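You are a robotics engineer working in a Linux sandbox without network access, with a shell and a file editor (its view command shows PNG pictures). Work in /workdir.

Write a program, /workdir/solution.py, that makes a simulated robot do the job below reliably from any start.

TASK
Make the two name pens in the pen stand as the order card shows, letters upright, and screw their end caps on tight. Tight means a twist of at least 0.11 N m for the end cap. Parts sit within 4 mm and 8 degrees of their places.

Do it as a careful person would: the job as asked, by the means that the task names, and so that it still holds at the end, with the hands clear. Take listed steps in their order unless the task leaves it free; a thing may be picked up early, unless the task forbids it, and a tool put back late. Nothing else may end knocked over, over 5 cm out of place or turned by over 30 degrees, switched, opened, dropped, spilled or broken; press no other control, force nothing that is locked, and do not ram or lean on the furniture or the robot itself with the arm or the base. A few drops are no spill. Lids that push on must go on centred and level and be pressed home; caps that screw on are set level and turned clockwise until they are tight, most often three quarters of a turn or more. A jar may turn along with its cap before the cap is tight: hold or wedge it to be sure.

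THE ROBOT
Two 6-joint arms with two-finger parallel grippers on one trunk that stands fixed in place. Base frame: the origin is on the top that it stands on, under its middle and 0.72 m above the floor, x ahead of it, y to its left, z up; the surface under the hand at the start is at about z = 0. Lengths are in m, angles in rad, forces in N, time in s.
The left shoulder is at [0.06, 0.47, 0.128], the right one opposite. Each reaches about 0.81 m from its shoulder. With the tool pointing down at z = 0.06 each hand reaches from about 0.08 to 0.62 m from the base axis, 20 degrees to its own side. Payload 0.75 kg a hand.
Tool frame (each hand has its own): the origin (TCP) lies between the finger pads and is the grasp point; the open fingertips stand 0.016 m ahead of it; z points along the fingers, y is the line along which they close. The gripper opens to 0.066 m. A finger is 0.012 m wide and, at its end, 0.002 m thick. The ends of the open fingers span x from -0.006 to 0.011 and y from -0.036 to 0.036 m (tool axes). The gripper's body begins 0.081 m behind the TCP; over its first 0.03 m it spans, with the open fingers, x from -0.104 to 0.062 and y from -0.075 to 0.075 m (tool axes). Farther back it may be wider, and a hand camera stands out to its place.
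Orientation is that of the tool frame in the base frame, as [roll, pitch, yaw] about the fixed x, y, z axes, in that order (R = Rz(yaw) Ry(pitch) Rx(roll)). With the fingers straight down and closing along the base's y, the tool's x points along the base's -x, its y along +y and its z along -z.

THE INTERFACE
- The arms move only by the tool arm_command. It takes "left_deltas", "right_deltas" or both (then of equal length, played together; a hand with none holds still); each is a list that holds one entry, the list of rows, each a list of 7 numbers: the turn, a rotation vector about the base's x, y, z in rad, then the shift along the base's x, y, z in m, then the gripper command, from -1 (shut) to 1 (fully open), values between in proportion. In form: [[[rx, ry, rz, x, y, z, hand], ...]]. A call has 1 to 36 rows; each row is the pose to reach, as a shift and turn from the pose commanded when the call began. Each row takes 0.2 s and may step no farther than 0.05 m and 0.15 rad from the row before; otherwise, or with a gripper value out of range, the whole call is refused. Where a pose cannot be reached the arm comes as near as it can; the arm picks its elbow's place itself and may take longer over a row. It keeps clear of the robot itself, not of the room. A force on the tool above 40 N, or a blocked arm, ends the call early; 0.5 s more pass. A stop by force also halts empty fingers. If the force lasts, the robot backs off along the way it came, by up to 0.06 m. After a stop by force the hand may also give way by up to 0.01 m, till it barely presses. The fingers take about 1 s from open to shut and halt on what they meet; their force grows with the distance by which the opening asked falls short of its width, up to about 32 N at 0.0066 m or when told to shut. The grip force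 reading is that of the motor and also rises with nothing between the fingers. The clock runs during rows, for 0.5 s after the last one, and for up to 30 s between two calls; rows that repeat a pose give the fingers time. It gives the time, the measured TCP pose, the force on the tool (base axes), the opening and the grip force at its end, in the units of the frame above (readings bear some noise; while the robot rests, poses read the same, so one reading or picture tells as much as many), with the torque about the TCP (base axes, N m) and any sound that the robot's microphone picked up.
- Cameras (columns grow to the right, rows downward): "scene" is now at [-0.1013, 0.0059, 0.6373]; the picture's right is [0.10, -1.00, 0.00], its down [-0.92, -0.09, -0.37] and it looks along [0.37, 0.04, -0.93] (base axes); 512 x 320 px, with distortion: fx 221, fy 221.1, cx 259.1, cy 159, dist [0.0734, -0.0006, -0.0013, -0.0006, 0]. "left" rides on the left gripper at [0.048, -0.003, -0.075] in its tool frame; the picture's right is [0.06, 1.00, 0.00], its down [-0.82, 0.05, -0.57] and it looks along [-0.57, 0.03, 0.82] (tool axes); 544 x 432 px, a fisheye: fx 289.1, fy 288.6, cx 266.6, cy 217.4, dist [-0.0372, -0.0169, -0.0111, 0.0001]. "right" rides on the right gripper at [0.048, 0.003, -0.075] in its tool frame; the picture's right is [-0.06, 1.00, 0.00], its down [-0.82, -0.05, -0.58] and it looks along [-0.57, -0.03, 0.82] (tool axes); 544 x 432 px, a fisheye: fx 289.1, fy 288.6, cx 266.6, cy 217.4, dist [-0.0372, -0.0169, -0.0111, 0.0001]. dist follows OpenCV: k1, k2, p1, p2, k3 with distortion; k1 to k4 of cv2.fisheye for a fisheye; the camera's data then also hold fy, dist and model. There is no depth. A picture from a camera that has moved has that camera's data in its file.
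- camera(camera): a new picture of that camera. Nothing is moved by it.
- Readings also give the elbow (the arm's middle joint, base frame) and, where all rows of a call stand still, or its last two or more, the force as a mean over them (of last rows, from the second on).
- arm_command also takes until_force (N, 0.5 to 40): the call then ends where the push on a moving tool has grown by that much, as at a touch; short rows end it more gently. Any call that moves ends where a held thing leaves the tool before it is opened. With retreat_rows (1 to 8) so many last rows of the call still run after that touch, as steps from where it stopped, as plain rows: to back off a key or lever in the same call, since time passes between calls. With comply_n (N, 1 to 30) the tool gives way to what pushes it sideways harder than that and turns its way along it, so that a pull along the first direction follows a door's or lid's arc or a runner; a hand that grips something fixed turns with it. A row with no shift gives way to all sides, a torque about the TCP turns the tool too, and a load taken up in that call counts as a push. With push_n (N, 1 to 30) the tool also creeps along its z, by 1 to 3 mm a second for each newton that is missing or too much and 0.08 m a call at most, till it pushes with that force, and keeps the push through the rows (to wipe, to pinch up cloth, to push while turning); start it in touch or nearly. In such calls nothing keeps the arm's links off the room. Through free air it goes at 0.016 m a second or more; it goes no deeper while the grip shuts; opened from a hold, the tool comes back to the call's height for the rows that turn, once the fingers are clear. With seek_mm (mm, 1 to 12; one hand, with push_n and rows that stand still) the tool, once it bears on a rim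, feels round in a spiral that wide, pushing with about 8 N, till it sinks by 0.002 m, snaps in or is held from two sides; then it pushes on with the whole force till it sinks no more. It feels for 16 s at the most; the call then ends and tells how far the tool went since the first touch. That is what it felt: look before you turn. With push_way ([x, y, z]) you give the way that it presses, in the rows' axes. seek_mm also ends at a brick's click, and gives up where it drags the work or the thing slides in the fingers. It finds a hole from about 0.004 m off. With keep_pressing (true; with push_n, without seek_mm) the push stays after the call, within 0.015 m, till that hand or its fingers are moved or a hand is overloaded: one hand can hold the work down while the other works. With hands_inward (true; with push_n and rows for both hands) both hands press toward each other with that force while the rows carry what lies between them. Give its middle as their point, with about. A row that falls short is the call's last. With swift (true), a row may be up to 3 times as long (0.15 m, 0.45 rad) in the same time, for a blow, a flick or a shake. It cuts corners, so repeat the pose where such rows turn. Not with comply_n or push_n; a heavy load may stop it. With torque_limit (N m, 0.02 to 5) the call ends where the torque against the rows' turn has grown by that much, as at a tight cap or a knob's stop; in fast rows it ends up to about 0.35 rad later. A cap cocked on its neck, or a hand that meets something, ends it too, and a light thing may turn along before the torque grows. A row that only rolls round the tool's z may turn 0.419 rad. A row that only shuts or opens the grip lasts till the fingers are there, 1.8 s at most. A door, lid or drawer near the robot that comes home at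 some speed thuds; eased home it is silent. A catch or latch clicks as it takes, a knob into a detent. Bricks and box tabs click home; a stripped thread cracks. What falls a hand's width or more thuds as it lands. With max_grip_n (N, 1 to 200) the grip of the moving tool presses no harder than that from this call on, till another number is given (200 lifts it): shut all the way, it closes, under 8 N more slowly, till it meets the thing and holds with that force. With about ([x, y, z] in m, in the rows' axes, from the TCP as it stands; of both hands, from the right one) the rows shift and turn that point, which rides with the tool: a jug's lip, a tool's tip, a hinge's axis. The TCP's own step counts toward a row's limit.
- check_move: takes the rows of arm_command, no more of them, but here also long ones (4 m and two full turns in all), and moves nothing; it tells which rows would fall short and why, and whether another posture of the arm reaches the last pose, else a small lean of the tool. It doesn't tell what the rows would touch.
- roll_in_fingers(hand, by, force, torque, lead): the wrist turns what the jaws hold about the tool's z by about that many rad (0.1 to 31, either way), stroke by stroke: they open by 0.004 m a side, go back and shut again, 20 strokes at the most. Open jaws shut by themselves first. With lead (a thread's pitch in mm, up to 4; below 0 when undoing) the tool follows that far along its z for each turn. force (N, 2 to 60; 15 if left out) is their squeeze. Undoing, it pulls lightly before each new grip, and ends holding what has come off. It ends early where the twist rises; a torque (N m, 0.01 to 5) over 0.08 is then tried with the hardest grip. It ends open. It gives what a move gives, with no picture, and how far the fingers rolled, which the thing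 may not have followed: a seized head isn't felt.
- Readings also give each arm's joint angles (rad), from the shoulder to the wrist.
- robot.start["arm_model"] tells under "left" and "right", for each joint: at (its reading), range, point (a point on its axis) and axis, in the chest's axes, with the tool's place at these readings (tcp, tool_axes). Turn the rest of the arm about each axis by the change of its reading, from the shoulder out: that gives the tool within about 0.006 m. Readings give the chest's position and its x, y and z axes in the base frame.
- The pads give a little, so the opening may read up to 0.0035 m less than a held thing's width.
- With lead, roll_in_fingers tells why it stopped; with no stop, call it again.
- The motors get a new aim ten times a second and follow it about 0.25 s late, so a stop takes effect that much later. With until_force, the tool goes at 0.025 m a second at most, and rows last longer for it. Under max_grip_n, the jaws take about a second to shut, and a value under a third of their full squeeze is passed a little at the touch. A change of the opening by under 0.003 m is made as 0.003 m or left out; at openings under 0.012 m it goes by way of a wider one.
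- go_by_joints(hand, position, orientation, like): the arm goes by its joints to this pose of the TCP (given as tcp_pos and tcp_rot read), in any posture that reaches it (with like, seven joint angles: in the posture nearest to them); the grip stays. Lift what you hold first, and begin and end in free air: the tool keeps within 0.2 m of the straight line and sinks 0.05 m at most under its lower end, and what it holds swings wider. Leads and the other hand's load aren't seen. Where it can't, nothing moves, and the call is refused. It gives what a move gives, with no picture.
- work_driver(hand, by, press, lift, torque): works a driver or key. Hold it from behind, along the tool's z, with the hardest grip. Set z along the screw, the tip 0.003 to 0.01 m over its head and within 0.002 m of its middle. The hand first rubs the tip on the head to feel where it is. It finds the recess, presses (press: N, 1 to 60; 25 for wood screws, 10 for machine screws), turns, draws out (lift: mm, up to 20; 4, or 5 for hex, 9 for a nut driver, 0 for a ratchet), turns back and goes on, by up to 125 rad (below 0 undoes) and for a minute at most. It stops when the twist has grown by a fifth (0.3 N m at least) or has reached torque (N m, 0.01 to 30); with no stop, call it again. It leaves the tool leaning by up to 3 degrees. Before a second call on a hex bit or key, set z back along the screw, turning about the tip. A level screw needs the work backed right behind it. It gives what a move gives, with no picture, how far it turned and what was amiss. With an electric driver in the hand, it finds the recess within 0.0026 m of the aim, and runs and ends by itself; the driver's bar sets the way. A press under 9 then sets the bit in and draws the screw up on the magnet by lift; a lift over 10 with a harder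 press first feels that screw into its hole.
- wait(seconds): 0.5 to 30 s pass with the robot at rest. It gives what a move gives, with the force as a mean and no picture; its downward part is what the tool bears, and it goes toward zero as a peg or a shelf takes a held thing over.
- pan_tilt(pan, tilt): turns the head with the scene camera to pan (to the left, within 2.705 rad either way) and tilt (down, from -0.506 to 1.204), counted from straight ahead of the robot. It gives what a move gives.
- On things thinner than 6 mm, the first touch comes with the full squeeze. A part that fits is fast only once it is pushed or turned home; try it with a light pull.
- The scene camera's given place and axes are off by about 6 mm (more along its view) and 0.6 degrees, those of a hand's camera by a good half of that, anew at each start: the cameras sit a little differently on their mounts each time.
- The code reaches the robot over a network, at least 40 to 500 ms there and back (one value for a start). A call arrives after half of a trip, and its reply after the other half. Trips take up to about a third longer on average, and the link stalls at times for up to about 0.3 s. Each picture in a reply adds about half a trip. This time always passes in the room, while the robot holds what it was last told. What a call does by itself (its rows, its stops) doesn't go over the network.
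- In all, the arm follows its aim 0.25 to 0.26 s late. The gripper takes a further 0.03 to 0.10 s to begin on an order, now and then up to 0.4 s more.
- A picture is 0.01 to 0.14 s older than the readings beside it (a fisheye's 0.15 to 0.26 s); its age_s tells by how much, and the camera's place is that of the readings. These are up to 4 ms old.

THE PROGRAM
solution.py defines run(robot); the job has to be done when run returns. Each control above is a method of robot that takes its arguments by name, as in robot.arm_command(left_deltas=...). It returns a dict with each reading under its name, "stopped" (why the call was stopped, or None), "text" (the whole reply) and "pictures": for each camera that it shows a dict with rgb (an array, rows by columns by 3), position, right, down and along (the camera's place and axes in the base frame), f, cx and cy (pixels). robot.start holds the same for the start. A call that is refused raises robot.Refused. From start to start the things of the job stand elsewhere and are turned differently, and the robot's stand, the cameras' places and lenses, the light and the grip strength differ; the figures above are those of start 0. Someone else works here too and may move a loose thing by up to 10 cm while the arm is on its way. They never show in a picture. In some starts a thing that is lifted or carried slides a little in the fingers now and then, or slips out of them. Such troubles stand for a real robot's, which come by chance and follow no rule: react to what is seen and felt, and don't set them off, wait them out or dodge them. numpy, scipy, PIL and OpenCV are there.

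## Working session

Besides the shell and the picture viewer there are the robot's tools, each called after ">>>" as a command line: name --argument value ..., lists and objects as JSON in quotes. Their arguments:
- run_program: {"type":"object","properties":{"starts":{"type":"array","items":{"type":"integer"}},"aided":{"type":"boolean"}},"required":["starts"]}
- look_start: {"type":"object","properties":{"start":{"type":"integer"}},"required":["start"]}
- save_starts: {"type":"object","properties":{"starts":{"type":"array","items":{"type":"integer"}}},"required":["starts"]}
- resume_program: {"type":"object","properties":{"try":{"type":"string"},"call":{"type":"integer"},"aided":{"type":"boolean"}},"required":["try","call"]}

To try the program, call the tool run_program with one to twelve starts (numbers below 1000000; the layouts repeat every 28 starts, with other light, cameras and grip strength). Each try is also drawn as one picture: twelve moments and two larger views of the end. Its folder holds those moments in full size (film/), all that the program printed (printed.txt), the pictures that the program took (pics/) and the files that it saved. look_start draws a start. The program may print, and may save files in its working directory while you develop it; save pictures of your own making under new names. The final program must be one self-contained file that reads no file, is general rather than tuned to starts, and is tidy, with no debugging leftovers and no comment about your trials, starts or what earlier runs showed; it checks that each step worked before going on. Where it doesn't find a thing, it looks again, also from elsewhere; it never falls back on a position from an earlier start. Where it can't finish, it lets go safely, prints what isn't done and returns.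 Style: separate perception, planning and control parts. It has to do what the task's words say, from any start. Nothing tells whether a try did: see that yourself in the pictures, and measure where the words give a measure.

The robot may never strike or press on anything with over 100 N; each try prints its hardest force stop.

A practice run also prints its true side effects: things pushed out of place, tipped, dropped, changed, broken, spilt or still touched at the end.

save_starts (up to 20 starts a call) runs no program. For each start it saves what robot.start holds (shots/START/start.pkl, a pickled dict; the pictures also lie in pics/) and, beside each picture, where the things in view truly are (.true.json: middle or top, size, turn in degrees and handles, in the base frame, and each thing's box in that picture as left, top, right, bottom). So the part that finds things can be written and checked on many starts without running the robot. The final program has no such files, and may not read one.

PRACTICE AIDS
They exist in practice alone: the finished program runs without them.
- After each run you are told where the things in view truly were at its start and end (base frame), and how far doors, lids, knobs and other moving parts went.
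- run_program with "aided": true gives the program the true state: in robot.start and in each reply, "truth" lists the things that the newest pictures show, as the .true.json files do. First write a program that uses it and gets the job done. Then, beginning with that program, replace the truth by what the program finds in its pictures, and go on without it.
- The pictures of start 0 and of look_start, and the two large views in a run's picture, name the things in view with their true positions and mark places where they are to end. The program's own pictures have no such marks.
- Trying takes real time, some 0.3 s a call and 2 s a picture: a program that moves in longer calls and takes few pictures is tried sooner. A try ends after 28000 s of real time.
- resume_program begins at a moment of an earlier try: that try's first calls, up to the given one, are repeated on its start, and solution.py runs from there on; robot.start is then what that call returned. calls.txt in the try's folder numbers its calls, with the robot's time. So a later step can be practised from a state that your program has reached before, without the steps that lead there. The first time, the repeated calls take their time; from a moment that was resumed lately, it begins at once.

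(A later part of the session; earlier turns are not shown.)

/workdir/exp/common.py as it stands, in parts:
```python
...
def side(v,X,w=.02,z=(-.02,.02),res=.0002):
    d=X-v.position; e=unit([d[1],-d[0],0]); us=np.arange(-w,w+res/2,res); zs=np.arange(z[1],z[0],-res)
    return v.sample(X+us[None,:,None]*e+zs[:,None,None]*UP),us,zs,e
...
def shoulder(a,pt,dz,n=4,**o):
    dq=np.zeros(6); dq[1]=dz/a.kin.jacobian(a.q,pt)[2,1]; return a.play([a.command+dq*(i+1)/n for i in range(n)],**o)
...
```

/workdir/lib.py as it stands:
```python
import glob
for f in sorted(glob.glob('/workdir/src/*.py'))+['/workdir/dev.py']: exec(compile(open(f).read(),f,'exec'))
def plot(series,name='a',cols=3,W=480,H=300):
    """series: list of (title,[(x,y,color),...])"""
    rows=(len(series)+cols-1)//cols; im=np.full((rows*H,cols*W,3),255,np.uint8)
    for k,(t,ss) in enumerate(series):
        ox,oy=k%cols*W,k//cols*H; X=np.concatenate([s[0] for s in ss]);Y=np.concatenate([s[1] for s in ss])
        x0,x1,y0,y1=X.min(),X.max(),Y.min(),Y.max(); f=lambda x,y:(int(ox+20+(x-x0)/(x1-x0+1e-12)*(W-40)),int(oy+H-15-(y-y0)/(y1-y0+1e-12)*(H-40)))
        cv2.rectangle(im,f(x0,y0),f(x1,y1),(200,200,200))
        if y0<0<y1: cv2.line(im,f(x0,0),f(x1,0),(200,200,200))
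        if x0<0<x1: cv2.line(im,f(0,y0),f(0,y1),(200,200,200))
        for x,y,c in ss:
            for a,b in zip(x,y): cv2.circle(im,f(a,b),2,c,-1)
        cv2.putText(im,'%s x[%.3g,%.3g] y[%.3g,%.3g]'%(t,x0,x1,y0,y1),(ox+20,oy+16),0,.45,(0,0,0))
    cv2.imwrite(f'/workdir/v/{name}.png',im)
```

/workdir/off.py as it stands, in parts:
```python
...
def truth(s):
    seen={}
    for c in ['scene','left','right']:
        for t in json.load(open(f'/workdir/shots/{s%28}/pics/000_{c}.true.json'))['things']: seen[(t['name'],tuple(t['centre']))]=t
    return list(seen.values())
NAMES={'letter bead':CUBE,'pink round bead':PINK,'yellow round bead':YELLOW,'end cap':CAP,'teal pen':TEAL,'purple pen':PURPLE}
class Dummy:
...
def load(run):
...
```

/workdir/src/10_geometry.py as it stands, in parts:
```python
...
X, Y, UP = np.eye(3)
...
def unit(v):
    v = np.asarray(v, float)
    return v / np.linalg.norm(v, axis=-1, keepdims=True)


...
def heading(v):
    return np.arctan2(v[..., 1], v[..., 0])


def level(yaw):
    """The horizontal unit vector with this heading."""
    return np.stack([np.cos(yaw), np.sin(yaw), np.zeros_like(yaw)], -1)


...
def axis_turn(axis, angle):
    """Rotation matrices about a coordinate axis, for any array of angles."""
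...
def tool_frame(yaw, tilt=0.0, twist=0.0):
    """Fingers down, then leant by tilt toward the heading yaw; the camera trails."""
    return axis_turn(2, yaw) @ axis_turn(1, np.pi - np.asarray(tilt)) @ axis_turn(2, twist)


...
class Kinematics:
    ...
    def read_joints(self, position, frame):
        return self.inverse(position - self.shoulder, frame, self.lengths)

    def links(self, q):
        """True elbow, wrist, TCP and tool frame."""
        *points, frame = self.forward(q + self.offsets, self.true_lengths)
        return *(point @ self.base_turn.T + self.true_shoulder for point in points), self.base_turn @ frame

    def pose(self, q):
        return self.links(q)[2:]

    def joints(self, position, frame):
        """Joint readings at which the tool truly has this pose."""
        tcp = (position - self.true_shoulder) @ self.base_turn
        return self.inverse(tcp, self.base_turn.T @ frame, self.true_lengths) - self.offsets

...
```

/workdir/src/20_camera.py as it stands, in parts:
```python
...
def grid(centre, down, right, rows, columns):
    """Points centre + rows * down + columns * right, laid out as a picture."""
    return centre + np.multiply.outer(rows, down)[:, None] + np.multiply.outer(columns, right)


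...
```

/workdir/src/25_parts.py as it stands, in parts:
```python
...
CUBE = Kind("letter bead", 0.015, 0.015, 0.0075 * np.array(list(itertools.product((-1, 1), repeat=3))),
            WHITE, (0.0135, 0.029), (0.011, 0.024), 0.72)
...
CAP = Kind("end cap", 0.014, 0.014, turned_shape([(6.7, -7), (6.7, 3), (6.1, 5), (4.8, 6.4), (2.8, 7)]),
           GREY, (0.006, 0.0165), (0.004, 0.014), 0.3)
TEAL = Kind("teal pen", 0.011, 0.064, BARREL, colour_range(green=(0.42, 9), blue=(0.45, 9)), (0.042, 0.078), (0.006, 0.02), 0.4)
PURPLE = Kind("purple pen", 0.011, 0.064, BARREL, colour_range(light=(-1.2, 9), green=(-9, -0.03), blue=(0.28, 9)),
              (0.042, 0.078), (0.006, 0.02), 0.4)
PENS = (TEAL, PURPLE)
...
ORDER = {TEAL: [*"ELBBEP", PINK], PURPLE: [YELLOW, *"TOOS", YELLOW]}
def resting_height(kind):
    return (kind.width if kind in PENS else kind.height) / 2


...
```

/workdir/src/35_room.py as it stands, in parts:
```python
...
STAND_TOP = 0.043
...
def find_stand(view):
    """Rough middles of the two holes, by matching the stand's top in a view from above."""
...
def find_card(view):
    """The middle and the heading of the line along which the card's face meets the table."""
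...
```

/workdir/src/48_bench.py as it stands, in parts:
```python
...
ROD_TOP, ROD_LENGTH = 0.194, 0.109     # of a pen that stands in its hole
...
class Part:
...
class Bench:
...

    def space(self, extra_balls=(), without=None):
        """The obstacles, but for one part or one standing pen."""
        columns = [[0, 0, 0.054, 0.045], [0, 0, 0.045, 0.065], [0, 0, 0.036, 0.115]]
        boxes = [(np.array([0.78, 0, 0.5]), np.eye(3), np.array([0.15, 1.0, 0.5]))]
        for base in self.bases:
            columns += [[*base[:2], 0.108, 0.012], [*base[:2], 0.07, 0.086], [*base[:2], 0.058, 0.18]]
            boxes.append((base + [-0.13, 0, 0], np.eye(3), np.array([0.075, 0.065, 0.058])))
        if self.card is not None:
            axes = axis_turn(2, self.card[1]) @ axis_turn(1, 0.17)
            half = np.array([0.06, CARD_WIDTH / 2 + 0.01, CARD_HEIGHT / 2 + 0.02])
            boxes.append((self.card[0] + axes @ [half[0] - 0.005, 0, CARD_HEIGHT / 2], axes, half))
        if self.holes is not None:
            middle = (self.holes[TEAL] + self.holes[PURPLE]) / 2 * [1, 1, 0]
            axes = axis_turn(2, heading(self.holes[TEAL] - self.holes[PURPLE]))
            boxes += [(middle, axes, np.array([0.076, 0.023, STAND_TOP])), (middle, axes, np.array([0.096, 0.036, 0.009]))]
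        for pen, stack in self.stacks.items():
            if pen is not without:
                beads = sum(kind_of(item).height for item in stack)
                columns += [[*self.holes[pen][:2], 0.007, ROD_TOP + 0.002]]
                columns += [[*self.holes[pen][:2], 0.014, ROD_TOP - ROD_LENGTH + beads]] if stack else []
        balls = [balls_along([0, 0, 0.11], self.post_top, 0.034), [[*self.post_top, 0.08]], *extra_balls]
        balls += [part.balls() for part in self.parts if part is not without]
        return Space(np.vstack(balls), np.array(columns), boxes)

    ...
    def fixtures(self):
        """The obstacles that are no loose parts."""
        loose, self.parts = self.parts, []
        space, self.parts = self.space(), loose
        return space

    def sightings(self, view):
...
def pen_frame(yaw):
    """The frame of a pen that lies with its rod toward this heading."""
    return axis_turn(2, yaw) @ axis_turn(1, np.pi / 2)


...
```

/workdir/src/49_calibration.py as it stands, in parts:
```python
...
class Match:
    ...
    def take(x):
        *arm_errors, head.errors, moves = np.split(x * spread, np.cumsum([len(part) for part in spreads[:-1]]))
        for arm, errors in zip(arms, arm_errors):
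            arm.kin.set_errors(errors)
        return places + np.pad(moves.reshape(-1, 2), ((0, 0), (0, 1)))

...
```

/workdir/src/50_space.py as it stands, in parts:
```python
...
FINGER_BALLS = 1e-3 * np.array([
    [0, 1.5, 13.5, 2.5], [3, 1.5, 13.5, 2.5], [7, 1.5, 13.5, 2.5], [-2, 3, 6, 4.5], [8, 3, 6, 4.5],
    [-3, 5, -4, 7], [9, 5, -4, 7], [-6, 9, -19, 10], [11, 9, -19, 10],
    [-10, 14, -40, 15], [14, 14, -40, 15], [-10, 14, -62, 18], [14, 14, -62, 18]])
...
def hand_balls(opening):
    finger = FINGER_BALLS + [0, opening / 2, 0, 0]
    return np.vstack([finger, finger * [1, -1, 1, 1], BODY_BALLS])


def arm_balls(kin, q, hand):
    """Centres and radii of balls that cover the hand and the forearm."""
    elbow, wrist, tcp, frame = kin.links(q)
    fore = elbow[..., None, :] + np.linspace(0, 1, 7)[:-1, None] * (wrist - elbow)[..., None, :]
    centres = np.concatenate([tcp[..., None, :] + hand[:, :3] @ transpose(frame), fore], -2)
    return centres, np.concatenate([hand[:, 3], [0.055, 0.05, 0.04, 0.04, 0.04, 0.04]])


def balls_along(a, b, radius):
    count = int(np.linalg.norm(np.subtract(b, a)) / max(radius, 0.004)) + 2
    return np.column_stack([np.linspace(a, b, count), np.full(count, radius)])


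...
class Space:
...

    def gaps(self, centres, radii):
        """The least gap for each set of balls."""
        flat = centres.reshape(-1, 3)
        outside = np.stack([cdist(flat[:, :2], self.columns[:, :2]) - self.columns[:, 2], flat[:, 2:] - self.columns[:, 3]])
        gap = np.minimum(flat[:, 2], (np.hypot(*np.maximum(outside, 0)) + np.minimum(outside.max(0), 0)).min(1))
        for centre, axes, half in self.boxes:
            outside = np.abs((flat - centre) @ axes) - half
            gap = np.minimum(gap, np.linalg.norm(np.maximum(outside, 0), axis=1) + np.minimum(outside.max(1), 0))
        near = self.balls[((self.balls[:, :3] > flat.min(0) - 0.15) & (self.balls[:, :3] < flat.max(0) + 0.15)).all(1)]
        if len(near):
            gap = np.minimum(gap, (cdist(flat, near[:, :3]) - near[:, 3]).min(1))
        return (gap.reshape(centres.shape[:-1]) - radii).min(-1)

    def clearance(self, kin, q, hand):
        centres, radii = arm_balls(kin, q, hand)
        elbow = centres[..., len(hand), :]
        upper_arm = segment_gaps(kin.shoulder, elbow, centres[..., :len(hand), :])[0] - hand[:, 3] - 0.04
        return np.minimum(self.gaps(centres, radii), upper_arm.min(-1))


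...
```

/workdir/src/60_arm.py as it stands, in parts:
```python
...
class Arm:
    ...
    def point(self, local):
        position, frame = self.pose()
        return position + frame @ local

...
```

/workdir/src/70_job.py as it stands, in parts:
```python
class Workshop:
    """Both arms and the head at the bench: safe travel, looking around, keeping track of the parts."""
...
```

```bash
cd /workdir; python3 - <<'E'
def sub(f,a,b):
    s=open(f).read(); assert s.count(a)==1,(f,a,s.count(a)); open(f,'w').write(s.replace(a,b))
f='src/50_space.py'
sub(f,'''    [0, 1.5, 13.5, 2.5], [3, 1.5, 13.5, 2.5], [7, 1.5, 13.5, 2.5], [-2, 3, 6, 4.5], [8, 3, 6, 4.5],
    [-3, 5, -4, 7], [9, 5, -4, 7],''','''    [1, 1.5, 13.5, 2.5], [4, 1.5, 13.5, 2.5], [7, 1.5, 13.5, 2.5], [-1, 3, 6, 4.5], [8, 3, 6, 4.5],
    [-2, 5, -4, 7], [9, 5, -4, 7],''')
sub(f,'''    def gaps(self, centres, radii):
        """The least gap for each set of balls."""''','''    def gaps(self, centres, radii, floor=0.0):
        """The least gap for each set of balls; floor is the height at which each meets the table."""''')
sub(f,'''        gap = np.minimum(flat[:, 2], (np.hypot(*np.maximum(outside, 0)) + np.minimum(outside.max(0), 0)).min(1))
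''','''        gap = (np.hypot(*np.maximum(outside, 0)) + np.minimum(outside.max(0), 0)).min(1)
''')
sub(f,'''        return (gap.reshape(centres.shape[:-1]) - radii).min(-1)

    def clearance(self, kin, q, hand):
        centres, radii = arm_balls(kin, q, hand)
''','''        return (np.minimum(gap.reshape(centres.shape[:-1]), centres[..., 2] - floor) - radii).min(-1)

    def clearance(self, kin, q, hand, on_table=False):
        """The least gap of an arm in each posture; on_table lets the fingertips come down to the table."""
        centres, radii = arm_balls(kin, q, hand)
        floor = np.where(on_table & (radii < 0.012), -0.03, 0.0)
''')
sub(f,'np.minimum(self.gaps(centres, radii), upper_arm.min(-1))','np.minimum(self.gaps(centres, radii, floor), upper_arm.min(-1))')
sub(f,'''def balls_along(''','''def whole_arm_balls(kin, q, hand):
    """An arm as an obstacle for the other."""
    return np.vstack([np.column_stack(arm_balls(kin, q, hand)), balls_along(kin.shoulder, kin.links(q)[0], 0.055)])


def park_posture(kin):
    yaw = -0.1 * np.sign(kin.shoulder[1])
    return kin.read_joints(kin.shoulder + 0.21 * level(yaw) + 0.08 * UP, tool_frame(yaw, 0.0))


def balls_along(''')
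E
cat > src/55_moves.py <<'E'


# ---- Choosing the arm and the grip for a part

YAWS = np.radians(np.arange(0, 360, 15))
TILTS = np.round(np.arange(-0.7, 0.71, 0.1), 1)
HOVER = 0.04                 # how far above a part the hand stops to look
SIDE_STEP = 0.025            # how far to each side of the rod it goes to look at that
PEN_GRIP = 0.014             # from the middle of the barrel up to where it is held
SEATED = 0.047               # height of the middle of the barrel in the stand
STEADY_POINT = np.array([0.004, 0, 0.009])    # where the barrel lies in the hand that steadies it
STROKE = 1.8                 # the wrist screws a cap from minus to plus this angle


def open_width(kind):
    return kind.width + 0.02


@dataclass
class Hold:
    """A part's pose in the tool's frame."""
    kind: Kind
    point: np.ndarray
    turn: np.ndarray

    def balls(self):
        return Part(self.kind, self.point, self.turn).balls()

    def tool_pose(self, position, frame):
        """The pose of the tool that gives the part this one."""
        tool = frame @ self.turn.T
        return position - tool @ self.point, tool

    def tilt(self):
        """Of the tool, when the part is upright."""
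        return np.arctan2(-self.turn[0, 2], -self.turn[2, 2])


def hold_for(part, tool):
    """How a part on the table comes to lie in the fingers, whose tips just clear the table."""
    down, turn = -tool[2], tool.T @ part.frame
    x, clear = (0.002, 0.0025) if part.kind is CAP else (0.004, 0.0015 if part.kind is CUBE else 0.0005)
    z = 0.016 - (part.position[2] - clear - max((np.array([-0.001, 0.009]) - x) * down[0])) / down[2]
    return Hold(part.kind, np.array([x, 0, max(z, 0.008)]) - turn[:, 2] * PEN_GRIP * (part.kind in PENS), turn)


def grips(part):
    """Sets of tool frames; those of a set hold the part alike, but for a turn about its own axis."""
    axis = part.frame[:, 2]
    if abs(axis[2]) < 0.8:
        return [tool_frame(heading(way * axis)[None], tilt) for way in (1, -1) for tilt in TILTS]
    yaws = heading(part.frame[:, 0]) + (YAWS[::6] if part.kind is CUBE else YAWS)
    return [tool_frame(yaws, tilt) for tilt in TILTS]


def effort(arm, space, hand, positions, frames, shifts, on_table=False):
    """How cramped each tool pose is, with these shifts from it; infinite where it cannot be taken."""
    q = arm.kin.joints(positions[:, None] + shifts, frames[:, None])
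    room, costs = arm.kin.room(q).min(1), np.full(len(q), np.inf)
    if (room > 0).any():
        q, gaps = q[room > 0], space.clearance(arm.kin, q[room > 0], hand, on_table).min(1)
        cost = 0.01 / gaps.clip(1e-6, 0.04) + 0.05 / (room[room > 0] + 0.02) + 0.1 * np.abs(q[:, 0, 3]) + 0.1 / np.sin(q[:, 0, 4])
        costs[room > 0] = np.where(gaps > 0.0015, cost, np.inf)
    return costs


def least(costs, choices):
    best = np.argmin(costs)
    return costs[best], choices[best]


@dataclass
class Plan:
    """A grip on a part, and the place on the table to set it down on first, if it needs one."""
    cost: float
    arm: object
    tool: np.ndarray
    stopover: Part = None


class Planner:
    """Rates the ways to bring a part to its pen, with the other arm parked."""

    def __init__(self, arms, bench, pen, part=None):
        self.arms, self.bench, self.pen, self.part = arms, bench, pen, part
        self.hole = bench.holes[pen] * [1, 1, 0]

    def other(self, arm):
        return self.arms[arm is self.arms[0]]

    def space(self, arm, without, other_balls=None):
        kin = self.other(arm).kin
        parked = whole_arm_balls(kin, park_posture(kin), hand_balls(0.066))
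        return self.bench.space([parked if other_balls is None else other_balls], [self.part, *without])

    def on_table(self, arm, hold, positions, frames):
        """The effort of taking a part from, or setting it in, each of these poses."""
        return effort(arm, self.space(arm, []), hand_balls(open_width(hold.kind)), *hold.tool_pose(positions, frames),
                      np.outer([0, 0.02, HOVER + 0.01], UP), on_table=True)

    def at_pen(self, arm, hold):
        """The least effort at the stand, and the part's frame for it."""
        kind, tilt, frames = hold.kind, hold.tilt(), axis_turn(2, YAWS)
        hand, space = hand_balls(open_width(kind)), self.space(arm, [self.pen])
        if kind is CAP:
            return self.for_screwing(arm, hold)[:2] if abs(tilt) < 0.05 else (np.inf, None)
        if kind in PENS:
            best_tilt, leeway, height = 1.1, 0.25, SEATED + 0.003
            shifts = np.outer([0, 0.03, 0.07], UP)
        else:
            best_tilt, leeway, height = 0.38, 0.39, ROD_TOP
            frames = frames[::6] @ self.bench.stand_frame() if kind is CUBE else frames
            sides = SIDE_STEP * (frames @ hold.turn[1])[:, None]
            shifts = np.outer([-0.025, 0.035, 0.035], UP) + np.array([0, 1, -1])[:, None] * sides
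        if abs(tilt - best_tilt) > leeway:
            return np.inf, None
        costs = effort(arm, space, hand, *hold.tool_pose(self.hole + height * UP, frames), shifts)
        return least(costs + abs(tilt - best_tilt), frames)

    def for_screwing(self, arm, hold):
        """The least effort, the cap's frame at the start of a stroke, and the frame of the steadying hand."""
        hand, helper = hand_balls(open_width(CAP)), self.other(arm)
        middle = arm.kin.joints(self.hole + (ROD_TOP + 0.002) * UP + hold.point[2] * UP, tool_frame(0.0))
        if not np.isfinite(middle).all():
            return np.inf, None, None
        sweep = np.column_stack([np.tile(middle[:5], (9, 1)), np.linspace(-STROKE, STROKE, 9)])
        positions, frames = arm.kin.pose(sweep)
        cost = effort(arm, self.space(arm, [self.pen]), hand, positions, frames, np.outer([0, 0.04], UP)).max()
        swept = np.vstack([whole_arm_balls(arm.kin, q, hand) for q in sweep])
        tools = np.vstack([tool_frame(YAWS, tilt) for tilt in np.arange(1.0, 1.45, 0.1)])
        places = self.hole + (SEATED + PEN_GRIP) * UP - tools @ STEADY_POINT
        back = -np.array([0, 0.02, 0.045])[:, None] * unit(tools[:, None, :, 2] * [1, 1, 0])
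        help_cost, tool = least(effort(helper, self.space(helper, [self.pen], swept), hand, places, tools, back), tools)
        return cost + help_cost, frames[0] @ hold.turn, tool

    def picks(self, part):
        """The best plan for each way of holding the part that an arm can take."""
        for arm in self.arms:
            for tools in grips(part):
                hold = hold_for(part, tools[0])
                cost, tool = least(self.on_table(arm, hold, part.position, tools @ hold.turn), tools)
                if np.isfinite(cost):
                    yield Plan(cost, arm, tool)

    def direct(self, part):
        plans = list(self.picks(part))
        for plan in plans:
            plan.cost += self.at_pen(plan.arm, hold_for(part, plan.tool))[0]
        return min(plans, key=lambda plan: plan.cost, default=Plan(np.inf, None, None))

    def stopovers(self, kind, rng):
        """Free poses on the table, each with the effort of going on from there to the pen."""
        places = grid(resting_height(kind) * UP, X, Y, np.arange(0.1, 0.45, 0.02), np.arange(-0.3, 0.31, 0.02)).reshape(-1, 3)
        places = rng.permutation(places[self.bench.space(without=[self.part]).gaps(places[:, None], 0.0, -1.0) > 0.035])[:150]
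        frames = axis_turn(2, rng.uniform(-np.pi, np.pi, len(places)))
        model = Part(kind, resting_height(kind) * UP, pen_frame(0.0) if kind in PENS else np.eye(3))
        costs = np.full(len(places), np.inf)
        for arm, tools in itertools.product(self.arms, grips(model)):
            hold = hold_for(model, tools[0])
            onward = self.at_pen(arm, hold)[0]
            if np.isfinite(onward):
                costs = np.minimum(costs, onward + self.on_table(arm, hold, places, frames @ model.frame))
        stops = [Part(kind, place, frame @ model.frame) for place, frame in zip(places, frames)]
        space = self.bench.space(without=[self.part])
        return [(cost, stop) for cost, stop in zip(costs, stops)
                if np.isfinite(cost) and space.gaps(stop.balls()[:, :3], stop.balls()[:, 3], -1.0) > 0.015]

    def by_stopover(self, part, rng):
        """A grip from which the part can be set down within easy reach, upright or at least more so."""
        stops = sorted(self.stopovers(part.kind, rng), key=lambda entry: entry[0])[:25]
        best = Plan(np.inf, None, None)
        for plan in self.picks(part) if stops else []:
            hold = hold_for(part, plan.tool)
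            tilt = np.arctan2(-plan.tool[2, 0], -plan.tool[2, 2]) if part.kind in PENS else np.clip(hold.tilt(), -0.7, 0.7)
            lean = 0.0 if part.kind in PENS else abs(hold.tilt() - tilt)
            yaws = [heading(stop.frame[:, 2]) + heading(plan.tool[:, 1]) - heading(part.frame[:, 2]) - np.pi / 2 + np.zeros(1)
                    if part.kind in PENS else heading(stop.frame[:, 0]) + YAWS[::6 if part.kind is CUBE else 2] for _, stop in stops]
            frames = tool_frame(np.concatenate(yaws), tilt) @ hold.turn
            places = np.repeat([stop.position for _, stop in stops], len(yaws[0]), 0)
            costs = np.repeat([cost for cost, _ in stops], len(yaws[0])) + self.on_table(plan.arm, hold, places, frames)
            cost, number = least(costs + plan.cost + 5 * lean + 0.5 * abs(tilt - 0.1), range(len(costs)))
            if cost < best.cost:
                best = Plan(cost, plan.arm, plan.tool, Part(part.kind, places[number], frames[number]))
        return best

    def plan(self, rng):
        plan = self.direct(self.part)
        if plan.cost > 4 + 4 * (self.part.kind is CAP) + 2 * (self.part.kind in PENS):
            detour = self.by_stopover(self.part, rng)
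            plan = detour if detour.cost < plan.cost else plan
        return plan
E
python3 - <<'E'
def sub(f,a,b):
    s=open(f).read(); assert s.count(a)==1,(f,a,s.count(a)); open(f,'w').write(s.replace(a,b))
f='/workdir/src/48_bench.py'
sub(f,'''    def space(self, extra_balls=(), without=None):
        """The obstacles, but for one part or one standing pen."""''','''    def stand_frame(self):
        return axis_turn(2, heading(self.holes[TEAL] - self.holes[PURPLE]) - np.pi / 2)

    def space(self, extra_balls=(), without=()):
        """The obstacles, but for some parts or standing pens."""''')
sub(f,'''            axes = axis_turn(2, heading(self.holes[TEAL] - self.holes[PURPLE]))
            boxes += [(middle, axes, np.array([0.076, 0.023, STAND_TOP])), (middle, axes, np.array([0.096, 0.036, 0.009]))]
''','''            boxes += [(middle, self.stand_frame(), np.array(half)) for half in ([0.023, 0.076, STAND_TOP], [0.036, 0.096, 0.009])]
''')
sub(f,'if pen is not without:','if pen not in without:'); sub(f,'if part is not without]','if part not in without]')
sub(f,'''        loose, self.parts = self.parts, []
        space, self.parts = self.space(), loose
        return space
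''','''        return self.space(without=self.parts)
''')
E
cat > t_plan.py <<'E'
from off import *
def world(s):
    w=Workshop(Dummy(pickle.load(open(f'shots/{s}/start.pkl','rb')))); b=w.bench; T=truth(s); b.card=find_card(w.first_view); b.holes=find_stand(w.first_view)
    for t in T:
        k=NAMES.get(t['name'])
        if k in PENS: F=pen_frame(np.radians(t['yaw']-90)); b.parts.append(Part(k,np.array(t['centre'][:2]+[.0055])-.05*F[:,2],F))
        elif k: b.parts.append(Part(k,np.array(t['centre'][:2]+[resting_height(k)]),axis_turn(2,np.radians(t['yaw']))))
    return w
if __name__=='__main__':
  for s in range(int(sys.argv[1]),int(sys.argv[2])):
    for order in ((TEAL,PURPLE),(PURPLE,TEAL)):
        w=world(s); b=w.bench; out=[]; t=time.time(); cubes=[p for p in b.parts if p.kind is CUBE]; seq={TEAL:cubes[:6],PURPLE:cubes[6:]}
        for pen in order:
            for item in [pen,*ORDER[pen],CAP]:
                c=[p for p in b.parts if p.kind is item] if not isinstance(item,str) else seq[pen][:1]
                if isinstance(item,str): seq[pen]=seq[pen][1:]
                if not c and item is CAP: c=[Part(CAP,np.array([.33,-.38,.007]))]; b.parts+=c
                if c:
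                    part=c[0]; p=Planner(w.arms,b,pen,part).plan(w.rng); b.parts.remove(part)
                    if p.cost>3 or p.stopover or item in PENS: out.append('%s%s%s%.1f'%(item if isinstance(item,str) else item.name[:3],'' if p.arm is None else p.arm.side[0].upper(),'*' if p.stopover else ':',p.cost))
                if item is pen: b.stacks[pen]=[]
                else: b.stacks[pen].append(item)
        print(s,((b.holes[TEAL]+b.holes[PURPLE])/2)[:2].round(2),' '.join(out),'%.0fs'%(time.time()-t),flush=True)
E
(OMP_NUM_THREADS=1 python3 t_plan.py 0 14 > /tmp/p1.txt 2>&1 &  OMP_NUM_THREADS=1 python3 t_plan.py 14 28 > /tmp/p2.txt 2>&1; wait); cat /tmp/p1.txt /tmp/p2.txt
```

```text
0 [ 0.23 -0.04] teaR:1.6 purR:1.5 endR:6.5 1s
0 [ 0.23 -0.04] purR:1.5 teaR:1.6 1s
1 [0.28 0.  ] teaR:1.6 endR*3.4 purR:1.5 1s
1 [0.28 0.  ] purR:1.5 teaR:1.6 endR*3.4 1s
2 [ 0.27 -0.  ] teaR:1.5 endR*3.4 purR:1.5 1s
2 [ 0.27 -0.  ] purR:1.5 teaR:1.5 endR*3.4 1s
3 [0.22 0.1 ] teaR:1.6 endR*3.5 purR:1.5 endR*3.4 2s
3 [0.22 0.1 ] purR:1.5 endR*3.4 teaL:1.8 endR:inf 1s
4 [ 0.27 -0.  ] teaR:1.5 purR:1.5 1s
4 [ 0.27 -0.  ] purR:1.5 teaR:1.5 endR*3.5 1s
5 [0.28 0.06] teaR:1.6 pinR*3.2 purR:1.5 endR:inf 1s
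5 [0.28 0.06] purR:1.5 endL:inf teaR:1.6 pinR*3.2 endR*3.5 2s
6 [ 0.28 -0.09] teaR:1.8 purR:1.7 TL*2.1 1s
6 [ 0.28 -0.09] purR:1.9 teaR:1.7 1s
7 [0.28 0.06] teaR:1.7 BL*2.8 purR:1.6 endR*3.7 2s
7 [0.28 0.06] purR:1.6 endL:3.1 teaR:1.6 BL*2.8 endR*4.2 2s
8 [ 0.22 -0.01] teaR:1.7 endR*3.5 purR:1.5 endR:inf 2s
8 [ 0.22 -0.01] purR:1.5 teaR:1.8 endR*4.5 1s
9 [0.27 0.06] teaR:1.6 endR*3.4 purR:1.6 endR*3.4 2s
9 [0.27 0.06] purR:1.6 endR*3.4 teaR:1.6 endR*4.4 2s
10 [0.26 0.  ] teaR:1.8 endR*3.4 purR:1.5 2s
10 [0.26 0.  ] purR:2.0 teaR:1.5 endR*3.5 1s
11 [0.22 0.16] teaL:1.7 endR*3.5 purR:1.6 endR*3.4 2s
11 [0.22 0.16] purR:1.6 endR*3.4 teaL:1.6 endR:inf 2s
12 [0.28 0.11] teaR:1.6 EL:3.0 BL:3.1 endL:3.2 purR:1.6 endR*3.3 1s
12 [0.28 0.11] purR:1.6 endL*4.2 teaR:1.8 EL:3.0 BL:3.1 endR*3.5 2s
13 [0.28 0.09] teaR:1.8 endR*3.4 purR:1.6 endR*3.3 2s
13 [0.28 0.09] purR:1.6 endR*3.3 teaR:1.8 pinR*2.2 endR*3.5 2s
14 [0.26 0.01] teaR:1.5 endR*3.3 purR:1.5 2s
14 [0.26 0.01] purR:1.6 teaR:1.5 endR*3.5 1s
15 [0.22 0.05] teaR:1.8 endR*3.5 purR:2.0 2s
15 [0.22 0.05] purR:2.0 teaR:2.1 endR:inf 1s
16 [0.29 0.06] teaR:1.6 purR:1.6 endR*4.3 1s
16 [0.29 0.06] purR:1.6 endL:3.3 teaR:1.6 endR*3.4 1s
17 [0.27 0.05] teaR:1.6 purR:1.5 endR:inf 1s
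17 [0.27 0.05] purR:1.5 endL:inf teaR:1.6 endR*4.4 1s
18 [ 0.27 -0.1 ] teaR:1.5 purR:1.6 OL*2.2 endR:3.4 1s
18 [ 0.27 -0.1 ] purR:1.6 endR:3.7 teaR:1.5 1s
19 [0.27 0.1 ] teaR:1.7 endR*3.4 purR:1.6 endR*3.3 2s
19 [0.27 0.1 ] purR:1.7 endR*3.4 teaR:1.7 pinR*2.1 endR*4.4 2s
20 [ 0.27 -0.1 ] teaR:1.6 purR:1.5 TL*2.1 OL*2.2 endR:3.4 2s
20 [ 0.27 -0.1 ] purR:2.0 teaR:1.5 1s
21 [0.28 0.11] teaR:1.6 purR:1.7 endR*3.3 1s
21 [0.28 0.11] purR:1.7 teaR:1.8 endR*3.4 1s
22 [0.27 0.1 ] teaR:1.6 endR*3.3 purR:1.6 endR*3.3 2s
22 [0.27 0.1 ] purR:1.6 endR*3.3 teaL:1.6 endR*4.4 2s
23 [0.28 0.11] teaR:1.6 purR:1.6 endR*3.3 1s
23 [0.28 0.11] purR:1.6 teaR:1.9 BR*2.4 endR*3.6 2s
24 [0.27 0.1 ] teaR:1.6 endR*3.4 purR:1.8 endR*3.3 2s
24 [0.27 0.1 ] purR:1.8 endR*3.3 teaR:1.7 endR*3.8 2s
25 [ 0.18 -0.06] teaR:1.6 purR:1.6 T:inf yel:inf 2s
25 [ 0.18 -0.06] purR:1.6 TL:3.4 yel:inf teaR:1.6 1s
26 [ 0.23 -0.05] teaR:2.0 purR:1.5 SL*3.2 endR:3.6 1s
26 [ 0.23 -0.05] purR:2.0 SL*3.2 teaR:1.6 1s
27 [ 0.28 -0.04] teaR:1.5 pinR:3.4 endR:inf purR:1.5 1s
27 [ 0.28 -0.04] purR:1.5 endR:3.5 teaR:1.5 pinR:3.7 endR:inf 1s
```

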